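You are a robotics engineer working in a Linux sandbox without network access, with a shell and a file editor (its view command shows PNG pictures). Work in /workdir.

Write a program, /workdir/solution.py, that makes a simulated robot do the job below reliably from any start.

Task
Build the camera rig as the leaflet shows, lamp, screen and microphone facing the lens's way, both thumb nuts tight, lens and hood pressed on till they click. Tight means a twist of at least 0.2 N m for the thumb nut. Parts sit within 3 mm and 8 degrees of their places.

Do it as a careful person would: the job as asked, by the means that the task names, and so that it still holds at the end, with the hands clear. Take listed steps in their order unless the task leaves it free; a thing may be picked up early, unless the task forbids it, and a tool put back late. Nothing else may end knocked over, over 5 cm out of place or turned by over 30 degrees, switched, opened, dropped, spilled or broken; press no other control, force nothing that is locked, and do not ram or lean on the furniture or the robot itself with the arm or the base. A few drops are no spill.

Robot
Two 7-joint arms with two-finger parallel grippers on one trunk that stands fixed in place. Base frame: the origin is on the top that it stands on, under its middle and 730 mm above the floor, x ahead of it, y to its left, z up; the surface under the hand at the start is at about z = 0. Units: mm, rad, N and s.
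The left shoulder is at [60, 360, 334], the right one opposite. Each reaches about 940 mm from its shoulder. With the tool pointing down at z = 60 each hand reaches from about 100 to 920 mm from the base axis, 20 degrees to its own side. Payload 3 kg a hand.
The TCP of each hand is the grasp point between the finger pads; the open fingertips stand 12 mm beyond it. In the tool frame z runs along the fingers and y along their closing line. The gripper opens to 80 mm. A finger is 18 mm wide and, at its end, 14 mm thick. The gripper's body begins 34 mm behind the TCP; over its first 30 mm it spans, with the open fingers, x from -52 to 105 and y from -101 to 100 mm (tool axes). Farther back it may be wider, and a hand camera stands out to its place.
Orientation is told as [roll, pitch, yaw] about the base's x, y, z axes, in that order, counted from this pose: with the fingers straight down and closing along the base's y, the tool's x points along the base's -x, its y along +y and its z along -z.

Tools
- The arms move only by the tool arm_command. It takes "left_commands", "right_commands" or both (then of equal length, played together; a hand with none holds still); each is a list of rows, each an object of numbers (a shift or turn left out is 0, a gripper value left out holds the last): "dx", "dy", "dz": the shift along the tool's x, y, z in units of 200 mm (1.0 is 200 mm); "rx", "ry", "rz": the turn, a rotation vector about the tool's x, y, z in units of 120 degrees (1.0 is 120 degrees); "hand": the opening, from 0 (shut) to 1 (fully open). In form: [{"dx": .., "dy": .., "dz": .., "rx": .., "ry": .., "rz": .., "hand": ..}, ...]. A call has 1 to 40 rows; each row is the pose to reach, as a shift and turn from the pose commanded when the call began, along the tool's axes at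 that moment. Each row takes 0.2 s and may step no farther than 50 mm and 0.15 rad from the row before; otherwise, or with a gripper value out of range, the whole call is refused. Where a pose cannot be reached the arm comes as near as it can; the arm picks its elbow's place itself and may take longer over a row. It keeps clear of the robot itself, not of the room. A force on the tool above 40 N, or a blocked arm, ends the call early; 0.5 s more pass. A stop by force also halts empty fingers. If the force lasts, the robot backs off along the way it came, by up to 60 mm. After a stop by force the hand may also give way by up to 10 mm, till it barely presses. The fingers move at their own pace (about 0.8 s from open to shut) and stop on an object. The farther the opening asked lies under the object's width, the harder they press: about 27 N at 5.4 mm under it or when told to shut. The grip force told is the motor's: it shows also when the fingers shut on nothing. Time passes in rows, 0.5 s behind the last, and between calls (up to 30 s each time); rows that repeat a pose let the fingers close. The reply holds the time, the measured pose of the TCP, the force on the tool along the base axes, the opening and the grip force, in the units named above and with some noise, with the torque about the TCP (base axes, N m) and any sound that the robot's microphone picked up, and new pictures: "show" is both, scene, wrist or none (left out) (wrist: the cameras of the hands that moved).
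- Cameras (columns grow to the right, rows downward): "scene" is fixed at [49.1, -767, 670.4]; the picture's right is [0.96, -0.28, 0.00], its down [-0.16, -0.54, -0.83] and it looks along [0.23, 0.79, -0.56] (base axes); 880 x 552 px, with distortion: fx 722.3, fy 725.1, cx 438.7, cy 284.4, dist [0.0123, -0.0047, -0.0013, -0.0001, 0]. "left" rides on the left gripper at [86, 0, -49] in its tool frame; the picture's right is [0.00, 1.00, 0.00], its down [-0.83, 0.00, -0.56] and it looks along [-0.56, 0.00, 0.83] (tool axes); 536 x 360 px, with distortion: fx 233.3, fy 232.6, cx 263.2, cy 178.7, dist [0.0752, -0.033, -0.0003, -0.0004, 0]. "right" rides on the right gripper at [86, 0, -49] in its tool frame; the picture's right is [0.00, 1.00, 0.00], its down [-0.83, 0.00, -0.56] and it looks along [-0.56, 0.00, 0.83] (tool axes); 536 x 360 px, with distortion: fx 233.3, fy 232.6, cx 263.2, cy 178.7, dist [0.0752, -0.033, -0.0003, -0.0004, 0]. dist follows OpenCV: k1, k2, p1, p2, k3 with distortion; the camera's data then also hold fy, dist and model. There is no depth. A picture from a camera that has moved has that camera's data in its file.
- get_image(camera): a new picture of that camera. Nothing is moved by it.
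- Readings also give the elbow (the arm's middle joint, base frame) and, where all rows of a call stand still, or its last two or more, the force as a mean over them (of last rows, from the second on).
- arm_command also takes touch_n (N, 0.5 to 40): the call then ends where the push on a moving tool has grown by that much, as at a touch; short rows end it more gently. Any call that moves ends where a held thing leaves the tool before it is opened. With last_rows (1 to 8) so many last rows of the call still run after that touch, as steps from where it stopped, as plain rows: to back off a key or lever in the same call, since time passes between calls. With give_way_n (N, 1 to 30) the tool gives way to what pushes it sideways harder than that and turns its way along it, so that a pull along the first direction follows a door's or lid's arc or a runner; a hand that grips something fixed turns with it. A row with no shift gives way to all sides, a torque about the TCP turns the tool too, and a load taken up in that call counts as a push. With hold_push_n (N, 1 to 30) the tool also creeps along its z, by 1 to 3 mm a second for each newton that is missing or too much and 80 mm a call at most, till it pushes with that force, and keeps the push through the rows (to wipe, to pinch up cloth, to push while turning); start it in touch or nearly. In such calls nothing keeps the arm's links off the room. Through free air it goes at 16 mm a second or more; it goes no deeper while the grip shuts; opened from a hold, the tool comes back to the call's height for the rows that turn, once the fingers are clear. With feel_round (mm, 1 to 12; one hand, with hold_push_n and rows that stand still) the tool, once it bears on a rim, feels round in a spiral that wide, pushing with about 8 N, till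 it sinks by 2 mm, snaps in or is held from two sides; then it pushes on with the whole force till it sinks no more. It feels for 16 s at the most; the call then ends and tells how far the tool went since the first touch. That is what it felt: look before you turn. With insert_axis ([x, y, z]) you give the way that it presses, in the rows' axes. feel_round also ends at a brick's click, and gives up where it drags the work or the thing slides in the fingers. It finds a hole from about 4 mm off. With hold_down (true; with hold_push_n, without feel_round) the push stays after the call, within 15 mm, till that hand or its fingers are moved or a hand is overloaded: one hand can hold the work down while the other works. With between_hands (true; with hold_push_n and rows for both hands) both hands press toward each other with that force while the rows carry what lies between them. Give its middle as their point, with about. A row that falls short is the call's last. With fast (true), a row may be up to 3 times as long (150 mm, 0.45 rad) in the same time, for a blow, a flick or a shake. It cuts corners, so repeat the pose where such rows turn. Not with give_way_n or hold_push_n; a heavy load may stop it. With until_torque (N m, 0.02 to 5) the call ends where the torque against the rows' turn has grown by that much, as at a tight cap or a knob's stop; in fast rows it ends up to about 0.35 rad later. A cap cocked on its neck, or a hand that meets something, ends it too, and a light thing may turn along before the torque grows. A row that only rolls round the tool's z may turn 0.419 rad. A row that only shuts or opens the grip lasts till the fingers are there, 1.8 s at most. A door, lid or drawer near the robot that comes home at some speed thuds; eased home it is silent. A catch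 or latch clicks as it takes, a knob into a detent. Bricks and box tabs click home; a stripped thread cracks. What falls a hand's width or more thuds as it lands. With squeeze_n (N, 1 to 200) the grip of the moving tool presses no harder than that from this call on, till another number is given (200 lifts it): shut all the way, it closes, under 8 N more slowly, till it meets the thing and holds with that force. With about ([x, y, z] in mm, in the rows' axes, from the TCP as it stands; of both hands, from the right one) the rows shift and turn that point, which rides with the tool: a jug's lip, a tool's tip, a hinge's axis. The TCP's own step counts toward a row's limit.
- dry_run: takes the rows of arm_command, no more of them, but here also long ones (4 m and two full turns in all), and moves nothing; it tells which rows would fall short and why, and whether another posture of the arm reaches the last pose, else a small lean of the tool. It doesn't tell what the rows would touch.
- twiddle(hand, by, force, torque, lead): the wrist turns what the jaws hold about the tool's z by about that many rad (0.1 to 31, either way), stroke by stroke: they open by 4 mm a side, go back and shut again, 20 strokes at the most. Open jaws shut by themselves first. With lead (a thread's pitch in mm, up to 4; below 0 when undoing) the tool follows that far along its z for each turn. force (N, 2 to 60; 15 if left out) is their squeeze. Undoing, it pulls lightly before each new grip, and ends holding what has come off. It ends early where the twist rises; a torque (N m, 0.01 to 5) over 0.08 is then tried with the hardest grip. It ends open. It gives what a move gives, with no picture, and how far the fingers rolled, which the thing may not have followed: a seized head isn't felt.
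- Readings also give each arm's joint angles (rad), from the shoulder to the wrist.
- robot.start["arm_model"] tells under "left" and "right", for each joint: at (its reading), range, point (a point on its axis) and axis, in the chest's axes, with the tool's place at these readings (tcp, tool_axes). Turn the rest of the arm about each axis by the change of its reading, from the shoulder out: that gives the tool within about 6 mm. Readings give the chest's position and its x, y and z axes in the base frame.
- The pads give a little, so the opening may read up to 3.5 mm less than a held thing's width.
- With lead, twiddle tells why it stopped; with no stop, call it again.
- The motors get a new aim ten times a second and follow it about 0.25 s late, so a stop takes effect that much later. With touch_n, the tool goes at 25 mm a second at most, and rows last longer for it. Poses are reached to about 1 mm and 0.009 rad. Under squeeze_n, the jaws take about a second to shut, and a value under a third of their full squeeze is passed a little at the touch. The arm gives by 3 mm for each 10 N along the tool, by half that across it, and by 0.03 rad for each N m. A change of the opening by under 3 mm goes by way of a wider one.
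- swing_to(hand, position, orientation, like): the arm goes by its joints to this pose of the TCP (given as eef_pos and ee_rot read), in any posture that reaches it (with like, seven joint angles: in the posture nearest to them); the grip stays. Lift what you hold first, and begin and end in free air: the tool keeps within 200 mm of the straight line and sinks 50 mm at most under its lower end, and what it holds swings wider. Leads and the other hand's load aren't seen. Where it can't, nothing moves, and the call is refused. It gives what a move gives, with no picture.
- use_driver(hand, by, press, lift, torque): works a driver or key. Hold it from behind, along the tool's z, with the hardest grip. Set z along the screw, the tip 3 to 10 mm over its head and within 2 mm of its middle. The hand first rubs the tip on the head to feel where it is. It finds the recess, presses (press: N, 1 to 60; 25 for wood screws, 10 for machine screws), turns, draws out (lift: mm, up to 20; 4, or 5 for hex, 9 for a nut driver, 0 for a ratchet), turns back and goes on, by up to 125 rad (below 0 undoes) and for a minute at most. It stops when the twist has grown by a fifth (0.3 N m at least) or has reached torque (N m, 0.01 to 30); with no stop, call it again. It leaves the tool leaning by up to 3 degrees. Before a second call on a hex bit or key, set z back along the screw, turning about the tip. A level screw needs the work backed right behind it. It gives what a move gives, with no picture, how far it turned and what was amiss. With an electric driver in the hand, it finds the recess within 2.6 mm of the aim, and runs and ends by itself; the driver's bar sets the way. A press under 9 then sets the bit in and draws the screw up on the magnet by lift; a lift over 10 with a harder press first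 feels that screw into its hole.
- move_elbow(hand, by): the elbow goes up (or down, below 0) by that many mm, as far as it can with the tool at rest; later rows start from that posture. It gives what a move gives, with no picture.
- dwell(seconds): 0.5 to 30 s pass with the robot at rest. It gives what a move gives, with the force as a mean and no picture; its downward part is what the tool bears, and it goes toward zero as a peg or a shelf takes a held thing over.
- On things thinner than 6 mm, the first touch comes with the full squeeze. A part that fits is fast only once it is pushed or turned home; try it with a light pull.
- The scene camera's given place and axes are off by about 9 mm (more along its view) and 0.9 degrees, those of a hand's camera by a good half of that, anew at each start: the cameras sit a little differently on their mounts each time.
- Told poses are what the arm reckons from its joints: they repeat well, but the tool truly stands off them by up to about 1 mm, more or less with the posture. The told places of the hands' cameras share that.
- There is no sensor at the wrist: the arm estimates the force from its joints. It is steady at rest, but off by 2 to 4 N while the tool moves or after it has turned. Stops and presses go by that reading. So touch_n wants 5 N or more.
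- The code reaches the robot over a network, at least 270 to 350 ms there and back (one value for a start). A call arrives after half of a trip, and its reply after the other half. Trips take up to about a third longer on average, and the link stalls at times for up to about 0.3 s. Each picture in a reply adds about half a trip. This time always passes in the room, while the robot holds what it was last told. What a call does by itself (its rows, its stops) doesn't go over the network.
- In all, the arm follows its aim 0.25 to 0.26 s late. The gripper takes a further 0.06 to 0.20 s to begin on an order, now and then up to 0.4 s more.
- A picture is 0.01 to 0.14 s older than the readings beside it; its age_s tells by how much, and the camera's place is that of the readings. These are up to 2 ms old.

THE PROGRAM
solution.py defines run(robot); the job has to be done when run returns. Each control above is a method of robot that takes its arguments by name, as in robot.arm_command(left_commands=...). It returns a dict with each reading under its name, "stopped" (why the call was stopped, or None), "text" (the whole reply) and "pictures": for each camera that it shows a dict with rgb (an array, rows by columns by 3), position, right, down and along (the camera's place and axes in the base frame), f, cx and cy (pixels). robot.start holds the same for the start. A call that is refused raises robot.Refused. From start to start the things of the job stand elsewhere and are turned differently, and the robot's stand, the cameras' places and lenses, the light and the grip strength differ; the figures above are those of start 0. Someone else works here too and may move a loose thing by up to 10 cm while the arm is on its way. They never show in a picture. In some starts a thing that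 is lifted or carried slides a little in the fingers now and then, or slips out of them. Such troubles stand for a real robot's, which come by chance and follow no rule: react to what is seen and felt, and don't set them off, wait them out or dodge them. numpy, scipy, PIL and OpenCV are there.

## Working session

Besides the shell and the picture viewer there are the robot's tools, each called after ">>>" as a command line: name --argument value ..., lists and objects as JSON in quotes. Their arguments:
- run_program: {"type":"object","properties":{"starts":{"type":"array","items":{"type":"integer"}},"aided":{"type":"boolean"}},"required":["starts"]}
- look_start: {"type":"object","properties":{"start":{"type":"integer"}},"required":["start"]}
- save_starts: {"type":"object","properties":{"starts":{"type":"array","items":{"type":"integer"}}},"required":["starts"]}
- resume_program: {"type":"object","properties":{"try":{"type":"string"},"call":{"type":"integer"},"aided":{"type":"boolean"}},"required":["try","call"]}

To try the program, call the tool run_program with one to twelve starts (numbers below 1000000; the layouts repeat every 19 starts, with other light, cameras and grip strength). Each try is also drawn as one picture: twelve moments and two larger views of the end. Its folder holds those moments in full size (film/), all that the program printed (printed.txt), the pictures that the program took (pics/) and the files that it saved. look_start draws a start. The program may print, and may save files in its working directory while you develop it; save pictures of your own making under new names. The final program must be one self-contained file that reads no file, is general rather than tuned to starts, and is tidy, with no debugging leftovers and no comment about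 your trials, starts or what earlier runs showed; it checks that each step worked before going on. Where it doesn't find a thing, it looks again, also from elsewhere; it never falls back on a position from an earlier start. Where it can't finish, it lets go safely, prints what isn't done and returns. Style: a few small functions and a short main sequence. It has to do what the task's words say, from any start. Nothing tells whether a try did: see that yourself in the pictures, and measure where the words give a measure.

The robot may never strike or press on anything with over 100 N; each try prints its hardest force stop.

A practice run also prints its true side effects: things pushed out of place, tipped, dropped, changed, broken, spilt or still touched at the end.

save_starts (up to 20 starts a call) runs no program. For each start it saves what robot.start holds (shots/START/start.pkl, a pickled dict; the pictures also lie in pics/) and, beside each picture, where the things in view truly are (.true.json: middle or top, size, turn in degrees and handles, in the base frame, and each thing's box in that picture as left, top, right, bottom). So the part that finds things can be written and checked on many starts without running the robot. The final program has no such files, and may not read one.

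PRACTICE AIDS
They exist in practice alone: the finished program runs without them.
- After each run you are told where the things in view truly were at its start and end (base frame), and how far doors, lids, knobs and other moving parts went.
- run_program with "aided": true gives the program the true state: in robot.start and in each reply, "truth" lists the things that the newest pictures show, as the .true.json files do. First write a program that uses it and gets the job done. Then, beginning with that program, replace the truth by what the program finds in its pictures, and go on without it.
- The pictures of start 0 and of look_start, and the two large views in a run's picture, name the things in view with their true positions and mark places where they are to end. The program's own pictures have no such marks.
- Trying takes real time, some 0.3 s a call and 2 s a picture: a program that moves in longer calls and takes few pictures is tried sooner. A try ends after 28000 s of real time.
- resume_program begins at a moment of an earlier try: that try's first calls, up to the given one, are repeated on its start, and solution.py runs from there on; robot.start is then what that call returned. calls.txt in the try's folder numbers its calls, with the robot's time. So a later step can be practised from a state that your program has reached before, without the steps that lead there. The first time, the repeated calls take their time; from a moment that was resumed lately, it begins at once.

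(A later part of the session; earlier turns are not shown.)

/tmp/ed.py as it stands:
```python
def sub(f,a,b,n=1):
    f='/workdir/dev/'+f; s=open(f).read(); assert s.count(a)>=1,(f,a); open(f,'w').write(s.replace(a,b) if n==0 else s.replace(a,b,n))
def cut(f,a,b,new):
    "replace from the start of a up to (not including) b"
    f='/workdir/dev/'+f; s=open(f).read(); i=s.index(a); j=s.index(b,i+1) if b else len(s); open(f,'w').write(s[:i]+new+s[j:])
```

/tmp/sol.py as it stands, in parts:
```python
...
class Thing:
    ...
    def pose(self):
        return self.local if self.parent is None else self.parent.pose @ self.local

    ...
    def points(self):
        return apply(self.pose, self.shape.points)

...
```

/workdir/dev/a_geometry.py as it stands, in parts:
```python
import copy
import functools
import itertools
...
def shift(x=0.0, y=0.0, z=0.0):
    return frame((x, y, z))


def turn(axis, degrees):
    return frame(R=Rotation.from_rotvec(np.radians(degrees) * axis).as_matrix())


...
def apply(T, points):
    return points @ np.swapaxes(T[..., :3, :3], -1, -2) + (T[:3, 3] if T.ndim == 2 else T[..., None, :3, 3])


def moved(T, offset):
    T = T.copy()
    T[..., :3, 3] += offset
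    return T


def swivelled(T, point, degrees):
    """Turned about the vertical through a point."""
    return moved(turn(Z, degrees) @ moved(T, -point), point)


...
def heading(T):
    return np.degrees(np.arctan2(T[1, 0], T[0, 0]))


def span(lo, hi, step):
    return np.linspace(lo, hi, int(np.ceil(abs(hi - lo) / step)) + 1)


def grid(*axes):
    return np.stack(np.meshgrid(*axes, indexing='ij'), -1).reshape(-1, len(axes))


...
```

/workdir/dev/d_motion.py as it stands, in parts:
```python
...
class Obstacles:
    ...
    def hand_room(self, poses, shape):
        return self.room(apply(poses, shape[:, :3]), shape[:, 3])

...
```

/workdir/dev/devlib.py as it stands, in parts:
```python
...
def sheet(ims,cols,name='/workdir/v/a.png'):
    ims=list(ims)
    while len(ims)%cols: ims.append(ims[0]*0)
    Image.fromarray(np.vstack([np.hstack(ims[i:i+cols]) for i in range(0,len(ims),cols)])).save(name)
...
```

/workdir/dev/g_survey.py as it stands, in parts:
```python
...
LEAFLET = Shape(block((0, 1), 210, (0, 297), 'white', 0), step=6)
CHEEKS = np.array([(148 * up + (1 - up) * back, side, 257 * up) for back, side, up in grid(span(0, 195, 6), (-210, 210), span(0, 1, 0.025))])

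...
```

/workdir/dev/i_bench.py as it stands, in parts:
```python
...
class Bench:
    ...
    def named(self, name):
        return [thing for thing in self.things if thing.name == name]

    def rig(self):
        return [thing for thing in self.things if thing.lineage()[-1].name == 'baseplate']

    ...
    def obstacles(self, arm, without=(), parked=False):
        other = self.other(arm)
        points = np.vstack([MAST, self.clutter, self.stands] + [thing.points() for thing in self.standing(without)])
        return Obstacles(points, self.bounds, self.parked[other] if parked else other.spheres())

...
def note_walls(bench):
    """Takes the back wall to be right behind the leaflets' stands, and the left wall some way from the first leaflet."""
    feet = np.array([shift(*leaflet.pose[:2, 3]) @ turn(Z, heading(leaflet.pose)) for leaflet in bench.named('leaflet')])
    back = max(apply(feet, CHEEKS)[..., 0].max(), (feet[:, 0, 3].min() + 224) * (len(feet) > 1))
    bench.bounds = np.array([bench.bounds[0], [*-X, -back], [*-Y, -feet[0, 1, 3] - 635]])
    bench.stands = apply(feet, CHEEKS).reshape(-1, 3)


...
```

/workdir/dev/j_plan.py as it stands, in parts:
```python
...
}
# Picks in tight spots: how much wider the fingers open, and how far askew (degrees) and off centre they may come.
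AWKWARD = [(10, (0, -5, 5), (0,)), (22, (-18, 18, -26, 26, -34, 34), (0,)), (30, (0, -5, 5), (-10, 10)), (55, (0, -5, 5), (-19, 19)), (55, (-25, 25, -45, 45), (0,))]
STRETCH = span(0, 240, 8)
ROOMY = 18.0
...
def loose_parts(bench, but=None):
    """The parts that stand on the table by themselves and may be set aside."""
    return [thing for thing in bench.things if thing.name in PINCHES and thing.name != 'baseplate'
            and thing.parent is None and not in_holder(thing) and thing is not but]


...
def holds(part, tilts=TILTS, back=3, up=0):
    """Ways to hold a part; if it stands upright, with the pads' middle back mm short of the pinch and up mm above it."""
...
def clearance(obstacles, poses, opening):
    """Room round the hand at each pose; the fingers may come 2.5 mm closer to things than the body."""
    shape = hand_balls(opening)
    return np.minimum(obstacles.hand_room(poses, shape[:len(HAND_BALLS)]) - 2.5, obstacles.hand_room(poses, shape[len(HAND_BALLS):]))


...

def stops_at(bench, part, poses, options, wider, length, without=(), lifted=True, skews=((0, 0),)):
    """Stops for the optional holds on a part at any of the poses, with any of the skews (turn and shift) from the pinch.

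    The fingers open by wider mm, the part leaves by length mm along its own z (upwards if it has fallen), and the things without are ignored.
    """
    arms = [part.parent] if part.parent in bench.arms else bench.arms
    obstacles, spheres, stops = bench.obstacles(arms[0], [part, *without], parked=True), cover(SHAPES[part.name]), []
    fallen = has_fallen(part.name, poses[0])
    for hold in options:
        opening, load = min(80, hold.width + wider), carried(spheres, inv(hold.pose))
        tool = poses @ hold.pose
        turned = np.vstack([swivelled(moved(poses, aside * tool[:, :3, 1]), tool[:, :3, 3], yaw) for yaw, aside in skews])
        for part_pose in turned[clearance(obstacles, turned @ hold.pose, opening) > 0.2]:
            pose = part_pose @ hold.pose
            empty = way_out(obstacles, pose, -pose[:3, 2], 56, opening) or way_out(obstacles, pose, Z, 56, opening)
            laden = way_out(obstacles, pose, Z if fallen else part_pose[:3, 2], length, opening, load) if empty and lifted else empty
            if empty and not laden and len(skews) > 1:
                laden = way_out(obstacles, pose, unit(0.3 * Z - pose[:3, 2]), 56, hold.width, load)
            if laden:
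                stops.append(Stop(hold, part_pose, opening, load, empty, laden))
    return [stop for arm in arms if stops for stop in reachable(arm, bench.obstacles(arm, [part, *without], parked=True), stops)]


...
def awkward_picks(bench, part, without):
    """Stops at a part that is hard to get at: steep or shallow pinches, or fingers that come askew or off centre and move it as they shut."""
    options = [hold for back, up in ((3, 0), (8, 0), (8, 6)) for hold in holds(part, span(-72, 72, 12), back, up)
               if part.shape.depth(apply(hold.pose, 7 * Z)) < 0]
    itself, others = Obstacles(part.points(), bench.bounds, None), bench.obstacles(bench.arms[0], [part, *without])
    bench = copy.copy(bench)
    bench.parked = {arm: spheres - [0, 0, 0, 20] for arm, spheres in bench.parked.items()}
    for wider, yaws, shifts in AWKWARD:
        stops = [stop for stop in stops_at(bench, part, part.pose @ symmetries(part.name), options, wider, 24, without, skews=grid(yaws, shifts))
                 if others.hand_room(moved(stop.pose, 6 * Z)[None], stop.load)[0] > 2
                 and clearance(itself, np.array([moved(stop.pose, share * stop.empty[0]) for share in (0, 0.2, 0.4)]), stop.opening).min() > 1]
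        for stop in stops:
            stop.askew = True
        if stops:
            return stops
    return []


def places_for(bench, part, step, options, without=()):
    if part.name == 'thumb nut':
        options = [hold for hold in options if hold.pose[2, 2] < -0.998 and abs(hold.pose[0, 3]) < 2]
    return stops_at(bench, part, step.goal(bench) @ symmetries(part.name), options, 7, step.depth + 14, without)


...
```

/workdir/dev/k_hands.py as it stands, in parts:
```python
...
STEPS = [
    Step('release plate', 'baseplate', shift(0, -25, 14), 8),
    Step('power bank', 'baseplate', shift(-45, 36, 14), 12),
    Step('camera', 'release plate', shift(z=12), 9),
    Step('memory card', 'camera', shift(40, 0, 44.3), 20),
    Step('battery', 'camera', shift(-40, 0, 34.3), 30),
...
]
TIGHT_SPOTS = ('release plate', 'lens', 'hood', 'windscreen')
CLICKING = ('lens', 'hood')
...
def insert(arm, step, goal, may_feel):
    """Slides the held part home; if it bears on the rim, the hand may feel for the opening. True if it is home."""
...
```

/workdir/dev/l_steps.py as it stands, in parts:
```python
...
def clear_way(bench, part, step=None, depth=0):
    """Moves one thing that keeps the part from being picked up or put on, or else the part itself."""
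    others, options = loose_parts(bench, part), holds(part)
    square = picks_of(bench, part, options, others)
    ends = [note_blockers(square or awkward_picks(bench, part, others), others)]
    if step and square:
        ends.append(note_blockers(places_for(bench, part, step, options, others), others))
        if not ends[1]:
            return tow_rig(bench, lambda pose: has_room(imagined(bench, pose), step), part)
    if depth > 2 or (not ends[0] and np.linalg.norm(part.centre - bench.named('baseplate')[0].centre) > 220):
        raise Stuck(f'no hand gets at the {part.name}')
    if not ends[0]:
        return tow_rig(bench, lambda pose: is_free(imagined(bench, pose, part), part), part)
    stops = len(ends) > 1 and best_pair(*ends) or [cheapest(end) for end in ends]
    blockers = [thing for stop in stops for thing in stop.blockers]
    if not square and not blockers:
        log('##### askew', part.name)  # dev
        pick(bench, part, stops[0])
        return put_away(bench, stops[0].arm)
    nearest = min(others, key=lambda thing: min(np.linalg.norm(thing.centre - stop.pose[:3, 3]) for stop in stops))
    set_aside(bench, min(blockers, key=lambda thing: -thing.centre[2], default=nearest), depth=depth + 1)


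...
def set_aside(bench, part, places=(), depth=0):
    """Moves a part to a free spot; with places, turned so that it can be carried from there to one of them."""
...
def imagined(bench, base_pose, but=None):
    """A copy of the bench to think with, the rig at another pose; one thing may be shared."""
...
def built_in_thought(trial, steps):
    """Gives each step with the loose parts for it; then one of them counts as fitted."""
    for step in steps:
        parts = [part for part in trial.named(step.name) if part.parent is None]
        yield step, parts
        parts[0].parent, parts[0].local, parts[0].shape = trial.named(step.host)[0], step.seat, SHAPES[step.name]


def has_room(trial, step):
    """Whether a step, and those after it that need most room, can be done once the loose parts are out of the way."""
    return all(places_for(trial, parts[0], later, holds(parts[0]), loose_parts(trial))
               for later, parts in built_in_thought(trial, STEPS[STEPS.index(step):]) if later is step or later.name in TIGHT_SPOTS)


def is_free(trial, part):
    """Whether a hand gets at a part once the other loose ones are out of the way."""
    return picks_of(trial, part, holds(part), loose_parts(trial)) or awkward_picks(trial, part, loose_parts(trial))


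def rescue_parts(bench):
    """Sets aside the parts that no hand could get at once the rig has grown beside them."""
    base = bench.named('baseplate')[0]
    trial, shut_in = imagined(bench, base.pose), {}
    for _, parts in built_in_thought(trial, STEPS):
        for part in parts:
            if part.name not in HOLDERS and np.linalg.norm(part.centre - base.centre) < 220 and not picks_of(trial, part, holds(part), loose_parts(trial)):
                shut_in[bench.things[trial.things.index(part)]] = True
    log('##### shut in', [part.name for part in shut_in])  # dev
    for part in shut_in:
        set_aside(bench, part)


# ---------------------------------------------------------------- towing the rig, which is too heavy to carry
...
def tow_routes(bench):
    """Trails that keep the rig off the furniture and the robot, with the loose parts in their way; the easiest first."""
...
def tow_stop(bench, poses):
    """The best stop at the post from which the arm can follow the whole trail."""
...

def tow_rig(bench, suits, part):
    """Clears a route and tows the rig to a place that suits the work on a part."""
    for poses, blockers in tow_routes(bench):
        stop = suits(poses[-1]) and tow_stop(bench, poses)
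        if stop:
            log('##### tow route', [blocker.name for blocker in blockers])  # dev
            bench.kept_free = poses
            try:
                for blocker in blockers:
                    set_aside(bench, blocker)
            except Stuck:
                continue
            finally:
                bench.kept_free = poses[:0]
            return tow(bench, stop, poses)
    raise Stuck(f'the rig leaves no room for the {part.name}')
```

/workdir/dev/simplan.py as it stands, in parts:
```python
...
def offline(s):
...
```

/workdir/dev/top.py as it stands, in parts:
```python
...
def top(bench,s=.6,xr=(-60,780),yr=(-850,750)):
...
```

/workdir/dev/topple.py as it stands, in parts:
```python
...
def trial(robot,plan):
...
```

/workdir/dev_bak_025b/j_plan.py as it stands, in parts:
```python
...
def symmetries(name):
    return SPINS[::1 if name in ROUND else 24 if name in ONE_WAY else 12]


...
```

View /workdir/v/a.png

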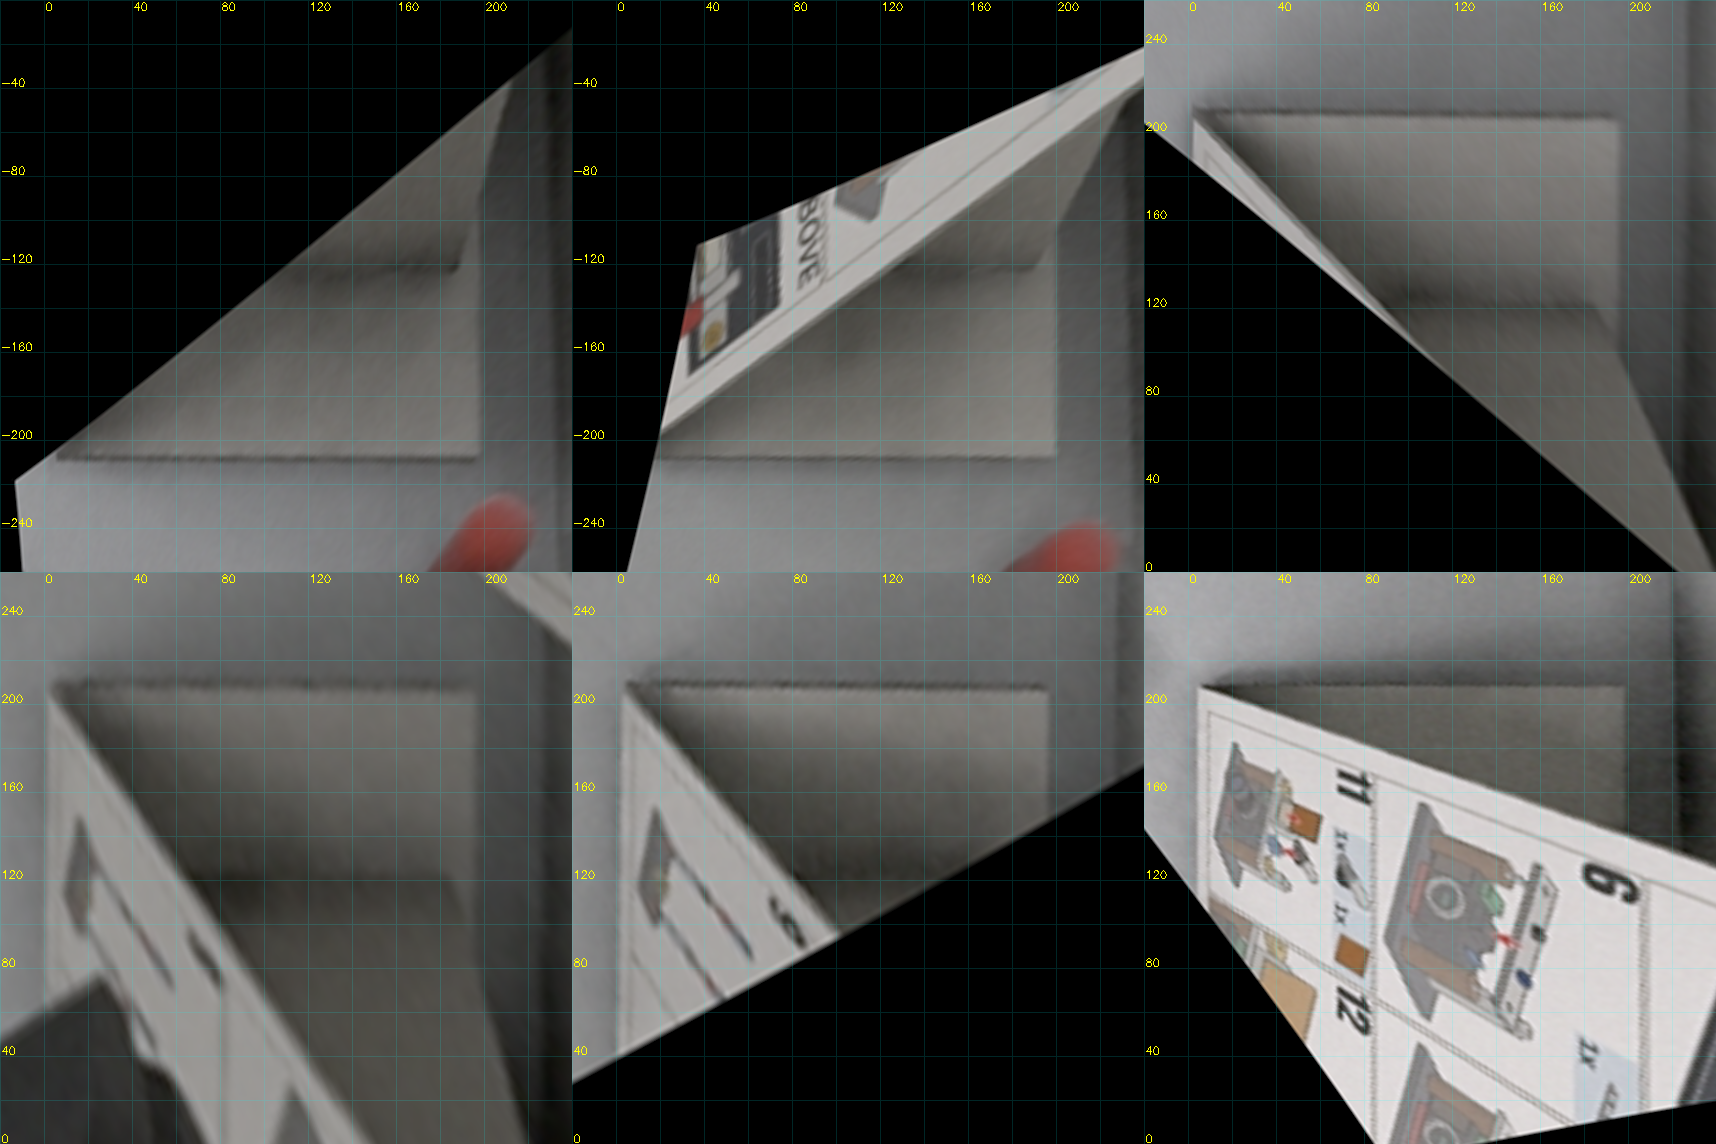

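```bash
cd /workdir; grep -n -i "above 40\|force on the tool\|blocked" runs/025_start38/calls.log | cut -c1-260 | head; cat /tmp/hit.py; grep -n -i "stopped\|limit" runs/025_start38/texts.log | cut -c1-150 | sort -t: -k2 | uniq -f3 -c | sort -n | tail -8
```

```text
152:139 t263 arm_command {'left_commands': 12, 'touch_n': 6} -> [615.4 421.7  27.8] F[-1.8 -1.2 -0.8] M[ 0.09 -0.24  0.16] o9.4 g38.1 stopped in row 11 (left hand): the force on the tool changed by as much as was asked; the commanded pose now lies on the row's
192:168 t323 arm_command {'left_commands': 13, 'touch_n': 12} -> [485.7  53.2  30.5] F[-0.6 -0.9  3.4] M[-0.06 -0.27  0.  ] o69.6 g37.4 stopped in row 8 (left hand): the force on the tool changed by as much as was asked; the commanded pose now lies on the row'
228:191 t360 arm_command {'left_commands': 12, 'touch_n': 12} -> [408.1  15.4  47.2] F[-0.9  2.5  2.1] M[-0.05 -0.1   0.1 ] o31.8 g38.3 stopped in row 7 (left hand): the force on the tool changed by as much as was asked; the commanded pose now lies on the row'
265:216 t407 arm_command {'left_commands': 13, 'touch_n': 12} -> [475.3  54.8  79.9] F[ 3.2  1.4 -0.5] M[ 0.11  0.24 -0.04] o52.9 g38.1 stopped in row 10 (left hand): the force on the tool changed by as much as was asked; the commanded pose now lies on the row
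305:242 t454 arm_command {'left_commands': 12, 'touch_n': 12} -> [475.9  94.1 105.3] F[-0.3 -2.4 -0.7] M[ 0.22 -0.06 -0.05] o1.2 g37.7 stopped in row 9 (left hand): the force on the tool changed by as much as was asked; the commanded pose now lies on the row's
339:263 t491 arm_command {'left_commands': 13, 'touch_n': 12} -> [470.   11.2 105. ] F[-0.6  0.4  4.4] M[ 0.08 -0.1   0.11] o29.2 g37.5 stopped in row 11 (left hand): the force on the tool changed by as much as was asked; the commanded pose now lies on the row
372:283 t533 arm_command {'left_commands': 13, 'touch_n': 12} -> [466.9 -21.4  95.9] F[ 0.1 -1.8  0. ] M[0.03 0.33 0.  ] o26.8 g37.9 stopped in row 10 (left hand): the force on the tool changed by as much as was asked; the commanded pose now lies on the row's 
411:309 t581 arm_command {'left_commands': 33, 'touch_n': 8} -> [477.9 129.1 195. ] F[-0.1  1.3  1.5] M[-0.1   0.05  0.12] o27.4 g38.9 stopped in row 3 (left hand): the force on the tool changed by as much as was asked; the commanded pose now lies on the row's
413:310 t583 arm_command {'left_commands': 36, 'touch_n': 12} -> [477.7 129.1 195. ] F[-0.3  1.8  0.8] M[-0.06 -0.02 -0.13] o27.4 g38.0 stopped in row 8 (left hand): the force on the tool changed by as much as was asked; the commanded pose now lies on the row'
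433:323 t608 arm_command {'left_commands': 33, 'touch_n': 8} -> [477.4 128.9 194.7] F[ 0.8  0.4 -2. ] M[ 0.06  0.04 -0.26] o27.4 g38.1 stopped in row 3 (left hand): the force on the tool changed by as much as was asked; the commanded pose now lies on the row's
import sys; sys.path.insert(0,'/workdir/dev')
from harness import *
from m_main import *
import re,glob,json
run,side,n0,n1=sys.argv[1],sys.argv[2],int(sys.argv[3]),int(sys.argv[4]); d=f'/workdir/runs/{run}/'
ck=max(f for f in glob.glob(d+'ck_*.pkl') if int(f.split('ck_')[1][:4])<=n1); b=load(ck); print(ck)
arm=b.arms[side=='right']; t=open(d+'texts.log').read()
for n in range(n0,n1+1):
    m=re.search(rf'--- {n}\n(.*?)(?=\n--- |\Z)',t,re.S)
    if not m: continue
    q=np.array(json.loads(re.search(side+r'_joint angles: (.*)',m.group(1)).group(1)))
    T,L=arm.chain.link_balls(q[None]); H=carried(hand_balls(40),T[0]); S=np.vstack([L[0],H]); res=[]
    for name,P in [(x.name,x.points()) for x in b.standing()]+[('mast',MAST),('stands',b.stands)]:
        g=cKDTree(P).query(S[:,:3])[0]-S[:,3]; res.append((round(g.min()),name,int(g.argmin())))
    print(n,q,T[0,:3,3].round(),'z',T[0,:3,2],sorted(res)[:3])
      2 12463:stopped in row 2 (right hand): it sank and bears again, or is held from two sides; the commanded pose is now the measured one
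      2 12486:stopped in row 8 (right hand): the force on the tool changed by as much as was asked; the commanded pose now lies on the row's line, as far alon
      2 1796:stopped in row 11 (left hand): the force on the tool changed by as much as was asked; the commanded pose now lies on the row's line, as far along
      2 3140:stopped in row 10 (left hand): the force on the tool changed by as much as was asked; the commanded pose now lies on the row's line, as far along
      2 4727:stopped in row 3 (left hand): the force on the tool changed by as much as was asked; the commanded pose now lies on the row's line, as far along 
      2 6244:stopped in row 3 (left hand): the torque grew by the amount asked; the commanded pose is now the measured one
      3 2297:stopped in row 8 (left hand): the force on the tool changed by as much as was asked; the commanded pose now lies on the row's line, as far along 
      3 3582:stopped in row 9 (left hand): the force on the tool changed by as much as was asked; the commanded pose now lies on the row's line, as far along 
```

```bash
cd /workdir; grep -n "swing_to.*stopped" runs/025_start38/calls.log | cut -c1-330 | head -5; n=$(grep "swing_to.*stopped" runs/025_start38/calls.log | head -1 | cut -d' ' -f1); python3 /tmp/hit.py 025_start38 left $((n-3)) $((n+1))
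```

```text
63:59 t124 swing_to {'hand': 'right', 'position': [299.25, 173.48, 137.13]} -> [295.6 174.2 136. ] F[-1.2  1.3  0.2] M[-0.09 -0.13  0.34] o0.0 g29.4 stopped (right hand): the held thing left the tool; the commanded pose is now the measured one {'heard': 'thud', 'stopped (right hand)': 'the held thing left the tool; the commanded
669:513 t1174 swing_to {'hand': 'right', 'position': [510.56, -206.08, 265.42]} -> [532.7 -10.3 171.3] F[-2.6  1.8 -1.3] M[-0.29 -0.32  0.02] o34.6 g0.1 stopped (right hand): the force on the tool passed its limit at 40 N (the readings are from after the stop); the commanded pose is now the measured one {'stops so far': '1, the 
/workdir/runs/025_start38/ck_0049_explored.pkl
56 [-0.24 -0.88 -0.01  2.44 -0.01  1.59 -0.24] [330. 429. 480.] z [-0. -0. -1.] [(175, 'mast', 6), (269, 'release plate', 0), (289, 'hood', 0)]
57 [-0.24 -0.88 -0.01  2.44 -0.01  1.59 -0.24] [330. 429. 480.] z [-0. -0. -1.] [(175, 'mast', 6), (269, 'release plate', 0), (289, 'hood', 0)]
58 [-0.24 -0.88 -0.01  2.44 -0.01  1.59 -0.24] [330. 429. 480.] z [-0. -0. -1.] [(175, 'mast', 6), (269, 'release plate', 0), (289, 'hood', 0)]
59 [-0.24 -0.88 -0.01  2.44 -0.01  1.59 -0.24] [330. 429. 480.] z [-0. -0. -1.] [(175, 'mast', 6), (269, 'release plate', 0), (289, 'hood', 0)]
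60 [-0.24 -0.88 -0.01  2.44 -0.01  1.59 -0.24] [330. 429. 480.] z [-0. -0. -1.] [(175, 'mast', 6), (269, 'release plate', 0), (289, 'hood', 0)]
```

```bash
cd /workdir; python3 /tmp/hit.py 025_start38 right 509 515;  sed -n 660,675p runs/025_start38/calls.log | cut -c1-200
```

```text
/workdir/runs/025_start38/ck_0511_10.pkl
509 [ 1.88  1.25 -1.34  1.72  1.24  1.32  2.07] [476. 131. 130.] z [-0.01 -0.04 -1.  ] [(-33, 'mast', 8), (5, 'bridge bar', 160), (6, 'thumb nut', 155)]
510 [ 1.9   1.27 -1.48  1.7   1.25  1.46  2.07] [478. 132. 186.] z [-0.01 -0.04 -1.  ] [(-32, 'mast', 8), (47, 'thumb nut', 154), (50, 'baseplate', 151)]
512 [ 1.9   1.27 -1.48  1.7   1.25  1.46  2.07] [477. 133. 186.] z [-0.01 -0.04 -1.  ] [(-32, 'mast', 8), (48, 'thumb nut', 154), (50, 'baseplate', 151)]
513 [ 1.59  0.95 -1.27  1.82  1.07  1.48  1.71] [532. -10. 171.] z [-0.29  0.08 -0.95] [(-2, 'leaflet', 59), (46, 'thumb nut', 151), (56, 'bridge bar', 163)]
514 [ 1.59  0.95 -1.27  1.82  1.07  1.48  1.71] [533. -10. 172.] z [-0.29  0.08 -0.95] [(-2, 'leaflet', 59), (48, 'thumb nut', 151), (58, 'bridge bar', 163)]
515 [ 1.62  0.82 -1.33  1.78  0.94  1.53  1.78] [532. -10. 241.] z [-0.28  0.08 -0.96] [(33, 'leaflet', 59), (63, 'mast', 8), (113, 'thumb nut', 148)]
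510 t1160 arm_command {'right_commands': 4} -> [477.4 132.7 186.3] F[-0.9  0.9 -0.1] M[-0.2  -0.13 -0.33] o34.6 g0.1  
511 get_image {'camera': 'right'}
      # rig [0.64 0.   0.85 0.45 0.   0.78 0.76 0.81 0.69 0.   0.  ] base [ 0.2  1.2  0.1  0.  -0.   0.8] mount [ 0.  -0.1  0.1  0.   0.   0. ]
      # seated thumb nut 0.90 0.82 0.73 [ 0.2 -0.1  0.3  0.   0.1 -0. ]
      # rig [0.64 0.   0.85 0.45 0.   0.78 0.76 0.81 0.69 0.   0.  ] base [ 0.   0.   0.1  0.  -0.   0. ] mount [ 0.  -0.1  0.1  0.   0.   0. ]
      # ##### tow route ['shock mount', 'lamp']
      # ##### set aside shock mount 0
      # ===== pick shock mount left w24 tilt -0 cost 1.0
512 t1172 arm_command {'left_commands': 1} -> [330.4 430.4 479.6] F[ 0.6  0.5 -0.5] M[-0.05 -0.12 -0.02] o38.5 g0.2  
513 t1174 swing_to {'hand': 'right', 'position': [510.56, -206.08, 265.42]} -> [532.7 -10.3 171.3] F[-2.6  1.8 -1.3] M[-0.29 -0.32  0.02] o34.6 g0.1 stopped (right hand): the force on the tool passed 
      # !!!!! the right arm does not get through
      # ##### tow route ['shock mount', 'lamp']
      # ##### set aside shock mount 0
      # ===== pick shock mount left w24 tilt -0 cost 1.0
514 t1186 arm_command {'left_commands': 1} -> [329.9 430.2 479.5] F[ 2.6 -1.  -0.1] M[ 0.08 -0.09 -0.05] o38.5 g0.1  {'stops so far': '1, the hardest at 40 N'}
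515 t1187 swing_to {'hand': 'right', 'position': [532.02, -10.08, 240.77]} -> [531.7  -9.9 241.6] F[-1.6  1.4 -1. ] M[-0.41 -0.28 -0.11] o34.6 g0.0  {'stops so far': '1, the hardest at 40 N'}
```

```bash
cd /workdir/dev; cat /tmp/ed.py; python3 - <<'E'
import sys; sys.path.insert(0,'/tmp')
from ed import *
sub('g_survey.py',"CHEEKS = np.array([(148 * up + (1 - up) * back, side, 257 * up) for back, side, up in grid(span(0, 195, 6), (-210, 210), span(0, 1, 0.025))])",
"""# Its stand: two fins on a flat sheet.
STAND = np.vstack([[(148 * up + (1 - up) * back, side, 257 * up) for back, side, up in grid(span(0, 195, 6), (-130, 130), span(0, 1, 0.025))],
                   grid(span(0, 195, 6), span(-210, 210, 6), (3,))])""")
sub('i_bench.py',"back = max(apply(feet, CHEEKS)[..., 0].max(), (feet[:, 0, 3].min() + 224) * (len(feet) > 1))\n    bench.bounds = np.array([bench.bounds[0], [*-X, -back], [*-Y, -feet[0, 1, 3] - 635]])\n    bench.stands = apply(feet, CHEEKS).reshape(-1, 3)",
"bench.stands = apply(feet, STAND).reshape(-1, 3)\n    back = max(bench.stands[:, 0].max(), (feet[:, 0, 3].min() + 224) * (len(feet) > 1))\n    bench.bounds = np.array([bench.bounds[0], [*-X, -back], [*-Y, -feet[0, 1, 3] - 635]])")
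E
grep -n CHEEKS *.py /tmp/*.py | cut -c1-100; time python3 /tmp/why2.py 12:wind
```

```text
def sub(f,a,b,n=1):
    f='/workdir/dev/'+f; s=open(f).read(); assert s.count(a)>=1,(f,a); open(f,'w').write(s.replace(a,b) if n==0 else s.replace(a,b,n))
def cut(f,a,b,new):
    "replace from the start of a up to (not including) b"
    f='/workdir/dev/'+f; s=open(f).read(); i=s.index(a); j=s.index(b,i+1) if b else len(s); open(f,'w').write(s[:i]+new+s[j:])
/tmp/sol.py:937:CHEEKS = np.array([(148 * up + (1 - up) * back, side, 257 * up) for back, side, up i
/tmp/sol.py:1286:    back = max(apply(feet, CHEEKS)[..., 0].max(), (feet[:, 0, 3].min() + 224) * (le
/tmp/sol.py:1288:    bench.stands = apply(feet, CHEEKS).reshape(-1, 3)
windscreen [ 694.01 -256.8     0.  ]
   best (12.6, -24, 20) fits 50 empty 12 ways 8 | left ik 0 | right ik 19 best gaps(hand,links,other,trunk,self) [ 12.  13. 496. 278. 291.] n ok 14 final 7 
   best (14.4, -24, 18) fits 104 empty 22 ways 20 | left ik 0 | right ik 54 best gaps(hand,links,other,trunk,self) [ 11.  12. 479. 281. 295.] n ok 37 final 19 
   best (14.1, -24, 15) fits 94 empty 25 ways 22 | left ik 0 | right ik 64 best gaps(hand,links,other,trunk,self) [ 15.  17. 429. 272. 289.] n ok 39 final 21 
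   best (13.7, -24, 10) fits 90 empty 32 ways 31 | left ik 0 | right ik 88 best gaps(hand,links,other,trunk,self) [ 13.  11. 409. 276. 293.] n ok 39 final 27 
   best (13.3, -24, 20) fits 63 empty 14 ways 13 | left ik 0 | right ik 33 best gaps(hand,links,other,trunk,self) [ 13.  12. 440. 271. 288.] n ok 23 final 12 
real	0m7.219s
user	0m7.097s
sys	0m0.104s
```

```bash
cd /workdir/dev; (timeout 560 python3 simplan.py 12 9 > /tmp/sp_a.txt 2>&1 &) ; timeout 560 python3 simplan.py 15 > /tmp/sp_b.txt 2>&1; cat /tmp/sp_a.txt /tmp/sp_b.txt
```

```text
12 [416.  58.] -103 62s (10s) [release plate:rw32t12 ->[ 597. -312.]] nut spin room 2 monitor:lw20t60/1.8
9 [399. -77.] -180 57s (12s) [power bank:lw32t12 ASKEW ->[338. 320.]] **battery: no hand gets at the battery** nut spin room 2
15 [282. 263.] 106 352s [TOW rw18t24 40mm -> [330. 262.] 83] [thumb nut:rw27t24 ASKEW ->[300. 641.]] [thumb nut:lw27t24 ->[300. 641.]] (169s) bridge :lw36t12/3.5 nut spin room 2 [TOW rw18t-24 70mm -> [282. 263.] 106] lens:lw48t48/2.6 [monitor:lw20t60 ASKEW ->[180. 641.]] **monitor: the rig leaves no room for the monitor**
```

```bash
cd /workdir/dev; python3 /tmp/why2.py 9:batt; cat top.py; cat /tmp/why3.py
```

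```text
battery [673.71 190.47   0.  ]
   best (-16.3, -24, -94) fits 0 empty 0 ways 0 
   best (-1.9, 72, 125) fits 0 empty 0 ways 0 
   best (-9.0, 0, -94) fits 0 empty 0 ways 0 
   best (-0.4, 0, -94) fits 0 empty 0 ways 0 
   best (-10.4, 72, 116) fits 0 empty 0 ways 0 
from harness import *
from devlib import *
def top(bench,s=.6,xr=(-60,780),yr=(-850,750)):
    im=np.full((int((xr[1]-xr[0])*s),int((yr[1]-yr[0])*s),3),200,np.uint8); px=lambda p:(int((yr[1]-p[1])*s),int((xr[1]-p[0])*s))
    C=bench.clutter
    for p in C[np.argsort(C[:,2])]: cv2.circle(im,px(p),1,(255,max(0,int(255-p[2]*1.75)),0),-1)
    for t in bench.things:
        for so in t.shape.solids:
            h=cv2.convexHull(np.array([px(p) for p in apply(t.pose,so.hull)])); cv2.fillConvexPoly(im,h,tuple(float(c) for c in COLOURS[so.colour]*160)); cv2.polylines(im,[h],True,(0,0,0))
    for t in bench.things:
        if t.name=='baseplate': cv2.line(im,px(t.pose[:3,3]),px(apply(t.pose,np.array([0,-120,0.]))),(255,0,0),2)
    for y in(360,-360): cv2.circle(im,px((60,y)),int(80*s),(0,0,0))
    return im
if __name__=='__main__':
    sheet([top(load(f)) for f in sys.argv[1:]],2 if len(sys.argv)>2 else 1)
import sys; sys.path.insert(0,'/workdir/dev')
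from simplan import *
b=offline(12); part=b.named('windscreen')[0]; t0=time.time()
S=awkward_picks(b,part,loose_parts(b)); print(len(S),time.time()-t0)
for s in sorted(S,key=lambda s:s.cost)[:6]:
    ob=b.obstacles(s.arm,[part,*loose_parts(b)]); print(tag(s),s.opening,round(s.cost,1),s.pose[:3,3],s.empty.round().tolist(),s.laden.round().tolist(),clearance(ob,s.pose[None],s.opening))
```

```bash
cd /workdir/dev; cat > /tmp/t9.py <<'E'
import sys; sys.path.insert(0,'/workdir/dev')
from simplan import *
from top import top
ims=[]
for s in (9,15):
    b=offline(s); print([(l.pose[:2,3].round(),round(heading(l.pose),1)) for l in b.named('leaflet')],b.bounds[:,3],[(t.name,t.pose[:2,3].round(),round(heading(t.pose))) for t in b.things if t.name in('battery','monitor','power bank')]); ims.append(top(b,yr=(-500,950)))
sheet(ims,2)
E
python3 /tmp/t9.py; ls /workdir/runs | grep -E "start(9|28|47)$"; grep -n "battery" /workdir/runs/025_start47/calls.log | head; diff /workdir/dev_bak_025b/j_plan.py j_plan.py | grep -A25 "awkward\|AWKWARD" | head -80
```

```text
[(array([534., -50.]), np.float64(-0.0)), (array([ 518., -712.]), np.float64(0.4))] [   0.   -742.13 -585.08] [('battery', array([674., 190.]), -89), ('power bank', array([ 251., -395.]), 12), ('monitor', array([154.,  22.]), 167)]
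[(array([518., 271.]), np.float64(-5.3)), (array([ 517., -411.]), np.float64(0.2))] [   0.   -741.1  -905.76] [('battery', array([242., 540.]), -117), ('power bank', array([298.,   4.]), 141), ('monitor', array([169., 499.]), -36)]
004_start9
005_start9
006_start9
008_start9
011_start9
016_start9
020_start28
025_start47
> AWKWARD = [(10, (0, -5, 5), (0,)), (22, (-18, 18, -26, 26, -34, 34), (0,)), (30, (0, -5, 5), (-10, 10)), (55, (0, -5, 5), (-19, 19)), (55, (-25, 25, -45, 45), (0,))]
30a32
> THIN = 6.0
40,43d41
< def symmetries(name):
<     return SPINS[::1 if name in ROUND else 24 if name in ONE_WAY else 12]
< 
< 
46c44,94
<     return [thing for thing in bench.things if thing.name in PINCHES and thing.name not in ('baseplate', *HOLDERS) and thing.parent is None and thing is not but]
---
>     return [thing for thing in bench.things if thing.name in PINCHES and thing.name != 'baseplate'
>             and thing.parent is None and not in_holder(thing) and thing is not but]
> 
> 
> def pad_contact(points, facing, rim):
>     """For a part's surface in the tool frame: where the pads, less a rim, would bear, how far apart, and on how many points; None if they get no hold."""
>     x, y, z = points.T
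>     beyond = np.maximum(np.abs(x) - 9, z - 12)
>     pad = (beyond < 1.5) & (z > -8)
>     sides = [points[pad & (beyond < -rim) & (side * facing > 0.97) & (side * y > np.max(side * y, where=pad, initial=-1e3) - 0.5)] for side in (1, -1)]
>     if min(map(len, sides)):
>         a, b = (side.mean(0) for side in sides)
>         if a[1] - b[1] < 72 and np.linalg.norm((a - b)[::2]) < 3 and np.abs(y[beyond < 2] - (a[1] + b[1]) / 2).max() < (a[1] - b[1]) / 2 + 5:
>             return (a + b) / 2, a[1] - b[1], min(map(len, sides))
> 
--
>     for wider, yaws, shifts in AWKWARD:
>         stops = [stop for stop in stops_at(bench, part, part.pose @ symmetries(part.name), options, wider, 24, without, skews=grid(yaws, shifts))
197,198c248,250
< def free_spots(bench, part, count=10):
<     """Poses on the table with room all round, away from the rig and its front, best first."""
---
> def free_spots(bench, part, number, count=10):
>     """Spots on the table with room all round, away from the rig and its front, best first: for each the part in a rest, turned every way."""
>     rest = rests(part.name)[number]
203c255
<     room = cKDTree(points[:, :2]).query(spots)[0] - np.hypot(*SHAPES[part.name].points[:, :2].T).max()
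---
>     room = cKDTree(points[:, :2]).query(spots)[0] - np.hypot(*apply(rest, SHAPES[part.name].points)[:, :2].T).max()
211c263
<             yield shift(*best)
---
>             yield shift(*best) @ SPINS[::2] @ rest
```

View /workdir/v/a.png

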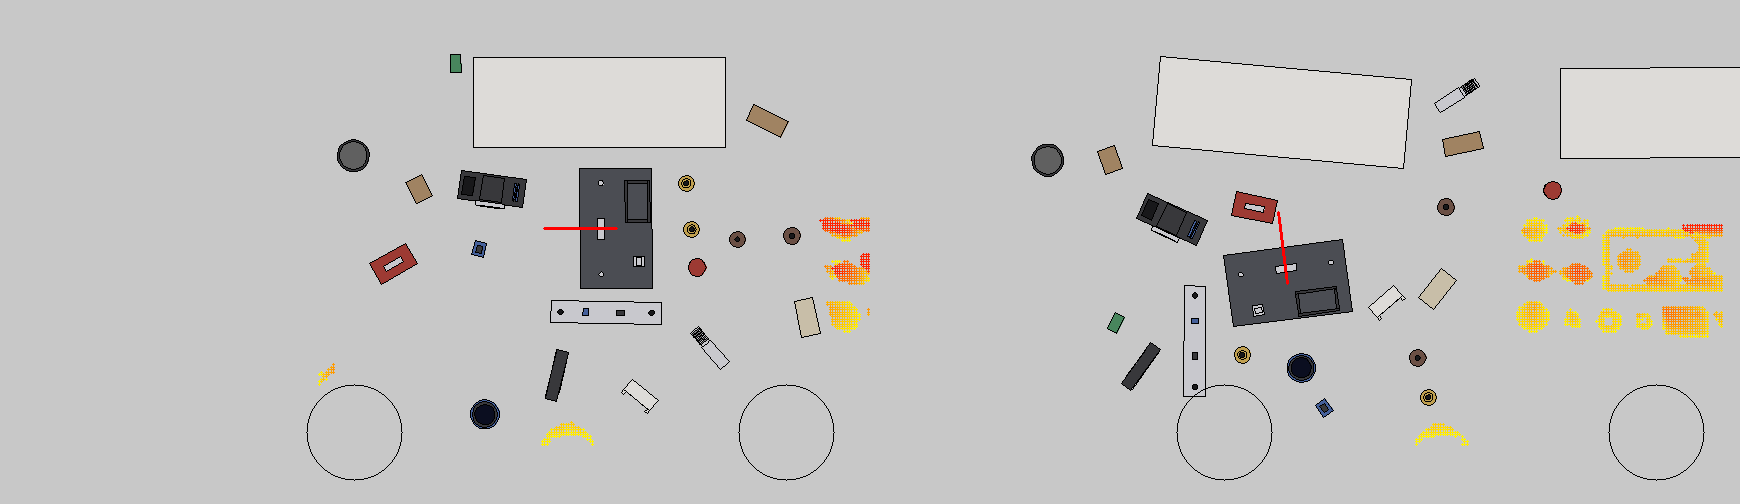

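```bash
cd /workdir/dev; grep -A24 "^def awkward_picks" ../dev_bak_025b/j_plan.py; grep -n "AWK" ../dev_bak_025b/*.py; cat > /tmp/w9.py <<'E'
import sys; sys.path.insert(0,'/workdir/dev')
from simplan import *
b=offline(9); part=b.named('battery')[0]
ob=b.obstacles(b.arms[0],[part,*loose_parts(b)],parked=True)
P=part.pose[:3,3]; res=[]
# free search: tool orientation (yaw, tilt, roll) at pinch point
for yaw,tilt,roll,h,op in grid(span(0,355,5),span(-84,84,12),(0,-12,12,-24,24),(33,38),(30,45)):
    T=shift(P[0],P[1],h)@turn(Z,yaw)@turn(X,roll)@turn(Y,tilt)@TOOL_DOWN@shift(z=-3)
    res.append((T,yaw,tilt,roll,h,op))
for roll in (0,-12,12,-24,24):
  for op in (45,):
    R=[r for r in res if r[3]==roll and r[5]==op]; c=clearance(ob,np.array([r[0] for r in R]),op); k=np.argsort(-c)[:8]
    print(roll,op,[(round(float(c[i]),1),*[int(v) for v in R[i][1:3]],int(R[i][4])) for i in k])
E
python3 /tmp/w9.py
```

```text
def awkward_picks(bench, part, without):
    """Stops at a part that is hard to get at: steep or shallow pinches, or fingers that come askew and turn it as they shut."""
    options = [hold for back, up in ((3, 0), (8, 0), (8, 6)) for hold in holds(part, span(-72, 72, 12), back, up)
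               if part.shape.depth(apply(hold.pose, 7 * Z)) < 0]
    itself, others = Obstacles(part.points(), bench.bounds, None), bench.obstacles(bench.arms[0], [part, *without])
    bench = copy.copy(bench)
    bench.parked = {arm: spheres - [0, 0, 0, 20] for arm, spheres in bench.parked.items()}
    for wider, yaws in ((10, (0, -5, 5)), (22, (-18, 18, -26, 26, -34, 34)), (55, (-25, 25, -45, 45))):
        stops = [stop for stop in stops_at(bench, part, part.pose @ symmetries(part.name), options, wider, 24, without, yaws=yaws)
                 if others.hand_room(moved(stop.pose, 6 * Z)[None], stop.load)[0] > 2
                 and clearance(itself, np.array([moved(stop.pose, share * stop.empty[0]) for share in (0, 0.2, 0.4)]), stop.opening).min() > 1]
        for stop in stops:
            stop.askew = True
        if stops:
            return stops
    return []


def places_for(bench, part, step, options, without=()):
    if part.name == 'thumb nut':
        options = [hold for hold in options if hold.pose[2, 2] < -0.998 and abs(hold.pose[0, 3]) < 2]
    return stops_at(bench, part, step.goal(bench) @ symmetries(part.name), options, 7, step.depth + 14, without)


def cheapest(stops):
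0 45 [(-1.5, 125, 72, 38), (-4.1, 120, 72, 38), (-4.7, 120, 72, 33), (-4.7, 130, 72, 33), (-4.7, 125, 72, 33), (-5.1, 125, 60, 33), (-5.7, 130, 72, 38), (-6.1, 125, 60, 38)]
-12 45 [(12.0, 5, 0, 33), (12.0, 5, 0, 38), (11.4, 0, 0, 38), (11.4, 0, 0, 33), (9.6, 355, 0, 38), (9.6, 355, 0, 33), (8.1, 350, 0, 33), (5.9, 350, 0, 38)]
12 45 [(-0.7, 125, 72, 38), (-3.7, 125, 60, 33), (-3.7, 125, 60, 38), (-5.7, 125, 72, 33), (-5.7, 130, 72, 33), (-5.8, 130, 48, 33), (-5.8, 130, 72, 38), (-6.6, 120, 72, 33)]
-24 45 [(14.9, 10, 0, 38), (12.9, 5, 0, 38), (10.9, 0, 0, 33), (10.9, 10, 0, 33), (10.9, 5, 0, 33), (10.3, 0, 0, 38), (10.0, 15, 0, 38), (9.3, 15, 0, 33)]
24 45 [(2.4, 220, 12, 38), (2.0, 220, 12, 33), (1.2, 295, -36, 33), (1.0, 215, 12, 33), (1.0, 215, 12, 38), (0.1, 295, -36, 38), (-0.8, 230, 0, 38), (-0.8, 230, 0, 33)]
```

```bash
cd /workdir/dev; python3 - <<'E'
import sys; sys.path.insert(0,'/tmp')
from ed import *
cut('j_plan.py',"# Picks in tight spots","STRETCH =","""# Picks in tight spots: how much wider the fingers open, and how far askew, rolled (both in degrees) and off centre they may come.
AWKWARD = [(10, (0, -5, 5), (0,), (0,)), (16, (0, -5, 5), (-7, 7, -12, 12), (0,)), (22, (-18, 18, -26, 26, -34, 34), (0,), (0,)),
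           (30, (0, -5, 5), (0,), (-10, 10)), (55, (-25, 25, -45, 45), (0,), (0,))]
""")
sub('j_plan.py',"""def stops_at(bench, part, poses, options, wider, length, without=(), lifted=True, skews=((0, 0),)):
    \"\"\"Stops for the optional holds on a part at any of the poses, with any of the skews (turn and shift) from the pinch.
""","""def skewed(poses, hold, yaw, roll, aside):
    \"\"\"Poses of a part, turned about the vertical, tipped across the pinch and shifted along it.\"\"\"
    pinch, closing = (poses @ hold.pose)[:, :3, 3], (poses @ hold.pose)[:, :3, 1]
    tipped = moved(poses, -pinch)
    tipped[:, :3] = Rotation.from_rotvec(np.radians(roll) * np.cross(Z, closing)).as_matrix() @ tipped[:, :3]
    return moved(turn(Z, yaw) @ moved(tipped, aside * closing), pinch)


def stops_at(bench, part, poses, options, wider, length, without=(), lifted=True, skews=((0, 0, 0),)):
    \"\"\"Stops for the optional holds on a part at any of the poses, with any of the skews from the pinch.
""")
sub('j_plan.py',"""        tool = poses @ hold.pose
        turned = np.vstack([swivelled(moved(poses, aside * tool[:, :3, 1]), tool[:, :3, 3], yaw) for yaw, aside in skews])
""","""        turned = np.vstack([skewed(poses, hold, *skew) for skew in skews])
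""")
cut('j_plan.py',"    for wider, yaws, shifts in AWKWARD:","        for stop in stops:\n            stop.askew","""    for wider, *skews in AWKWARD:
        stops = [stop for stop in stops_at(bench, part, part.pose @ symmetries(part.name), options, wider, 24, without, skews=grid(*skews))
                 if others.hand_room(moved(stop.pose, 6 * Z)[None], stop.load)[0] > 2
                 and apply(stop.pose, grid((0,), (-stop.opening / 2, stop.opening / 2), (8,)))[:, 2].max() < part.points()[:, 2].max()
                 and clearance(itself, np.array([moved(stop.pose, share * stop.empty[0]) for share in (0, 0.2, 0.4)]), stop.opening).min() > 1]
""")
sub('j_plan.py','steep or shallow pinches, or fingers that come askew or off centre and move it as they shut','steep or shallow pinches, or fingers that come askew and move it as they shut')
sub('l_steps.py',"lambda pose: has_room(imagined(bench, pose), step), part)","lambda pose: has_room(imagined(bench, pose), step), part)")
sub('l_steps.py',"return tow_rig(bench, lambda pose: is_free(imagined(bench, pose, part), part), part)","return tow_rig(bench, part, lambda pose: is_free(imagined(bench, pose, part), part))")
sub('l_steps.py',"return tow_rig(bench, lambda pose: has_room(imagined(bench, pose), step), part)","return tow_rig(bench, part)")
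cut('l_steps.py',"def has_room(","def is_free(",'''def has_room(trial):
    """Whether the next step, and those after it that need most room, can be done once the loose parts are out of the way."""
    steps = STEPS[len(trial.rig()) - 1:]
    return all(places_for(trial, parts[0], step, holds(parts[0]), loose_parts(trial))
               for step, parts in built_in_thought(trial, steps) if step is steps[0] or step.name in TIGHT_SPOTS)


''')
sub('l_steps.py','''def tow_rig(bench, suits, part):
    """Clears a route and tows the rig to a place that suits the work on a part."""
    for poses, blockers in tow_routes(bench):
        stop = suits(poses[-1]) and tow_stop(bench, poses)
''','''def tow_rig(bench, part, suits=lambda pose: True):
    """Clears a route and tows the rig to a place that suits the work on a part and has room for the rest."""
    for poses, blockers in tow_routes(bench):
        stop = suits(poses[-1]) and has_room(imagined(bench, poses[-1])) and tow_stop(bench, poses)
''')
sub('k_hands.py',"TIGHT_SPOTS = ('release plate', 'lens', 'hood', 'windscreen')","TIGHT_SPOTS = ('bridge bar', 'lens', 'hood', 'windscreen', 'monitor')")
sub('l_steps.py',"""    for part in shut_in:
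        set_aside(bench, part)
""","""    for part in shut_in:
        with contextlib.suppress(Stuck):
            set_aside(bench, part)
""")
sub('a_geometry.py',"import copy\n","import contextlib\nimport copy\n")
E
(timeout 560 python3 simplan.py 9 0 5 17 > /tmp/sp_a.txt 2>&1 &) ; timeout 560 python3 simplan.py 15 > /tmp/sp_b.txt 2>&1; sleep 5; cat /tmp/sp_a.txt /tmp/sp_b.txt
```

```text
9 [399. -77.] -180 58s (11s) [power bank:lw32t12 ASKEW ->[338. 320.]] **battery: no hand gets at the battery** nut spin room 2
0 [324.  52.] 130 80s (12s) release:rw70t24/2.1 nut spin room 2 [shock mount:lw24t-0 ->[180. -80.]] [lamp:rw56t12 ->[ 418. -180.]] [TOW rw18t-0 160mm -> [324.  52.] 130] [hood:rw54t12 ->[358. 400.]]
5 [301.  51.] 117 82s (10s) nut spin room 2 [TOW rw18t-0 160mm -> [301.  51.] 117]
17 [311.  76.] 122 96s (16s) release:rw70t24/2.9 [side grip:lw28t36 ->[371. 403.]] nut spin room 2 [TOW rw18t-0 130mm -> [311.  76.] 122] [monitor:rw20t12 ASKEW ->[371. 363.]]
```

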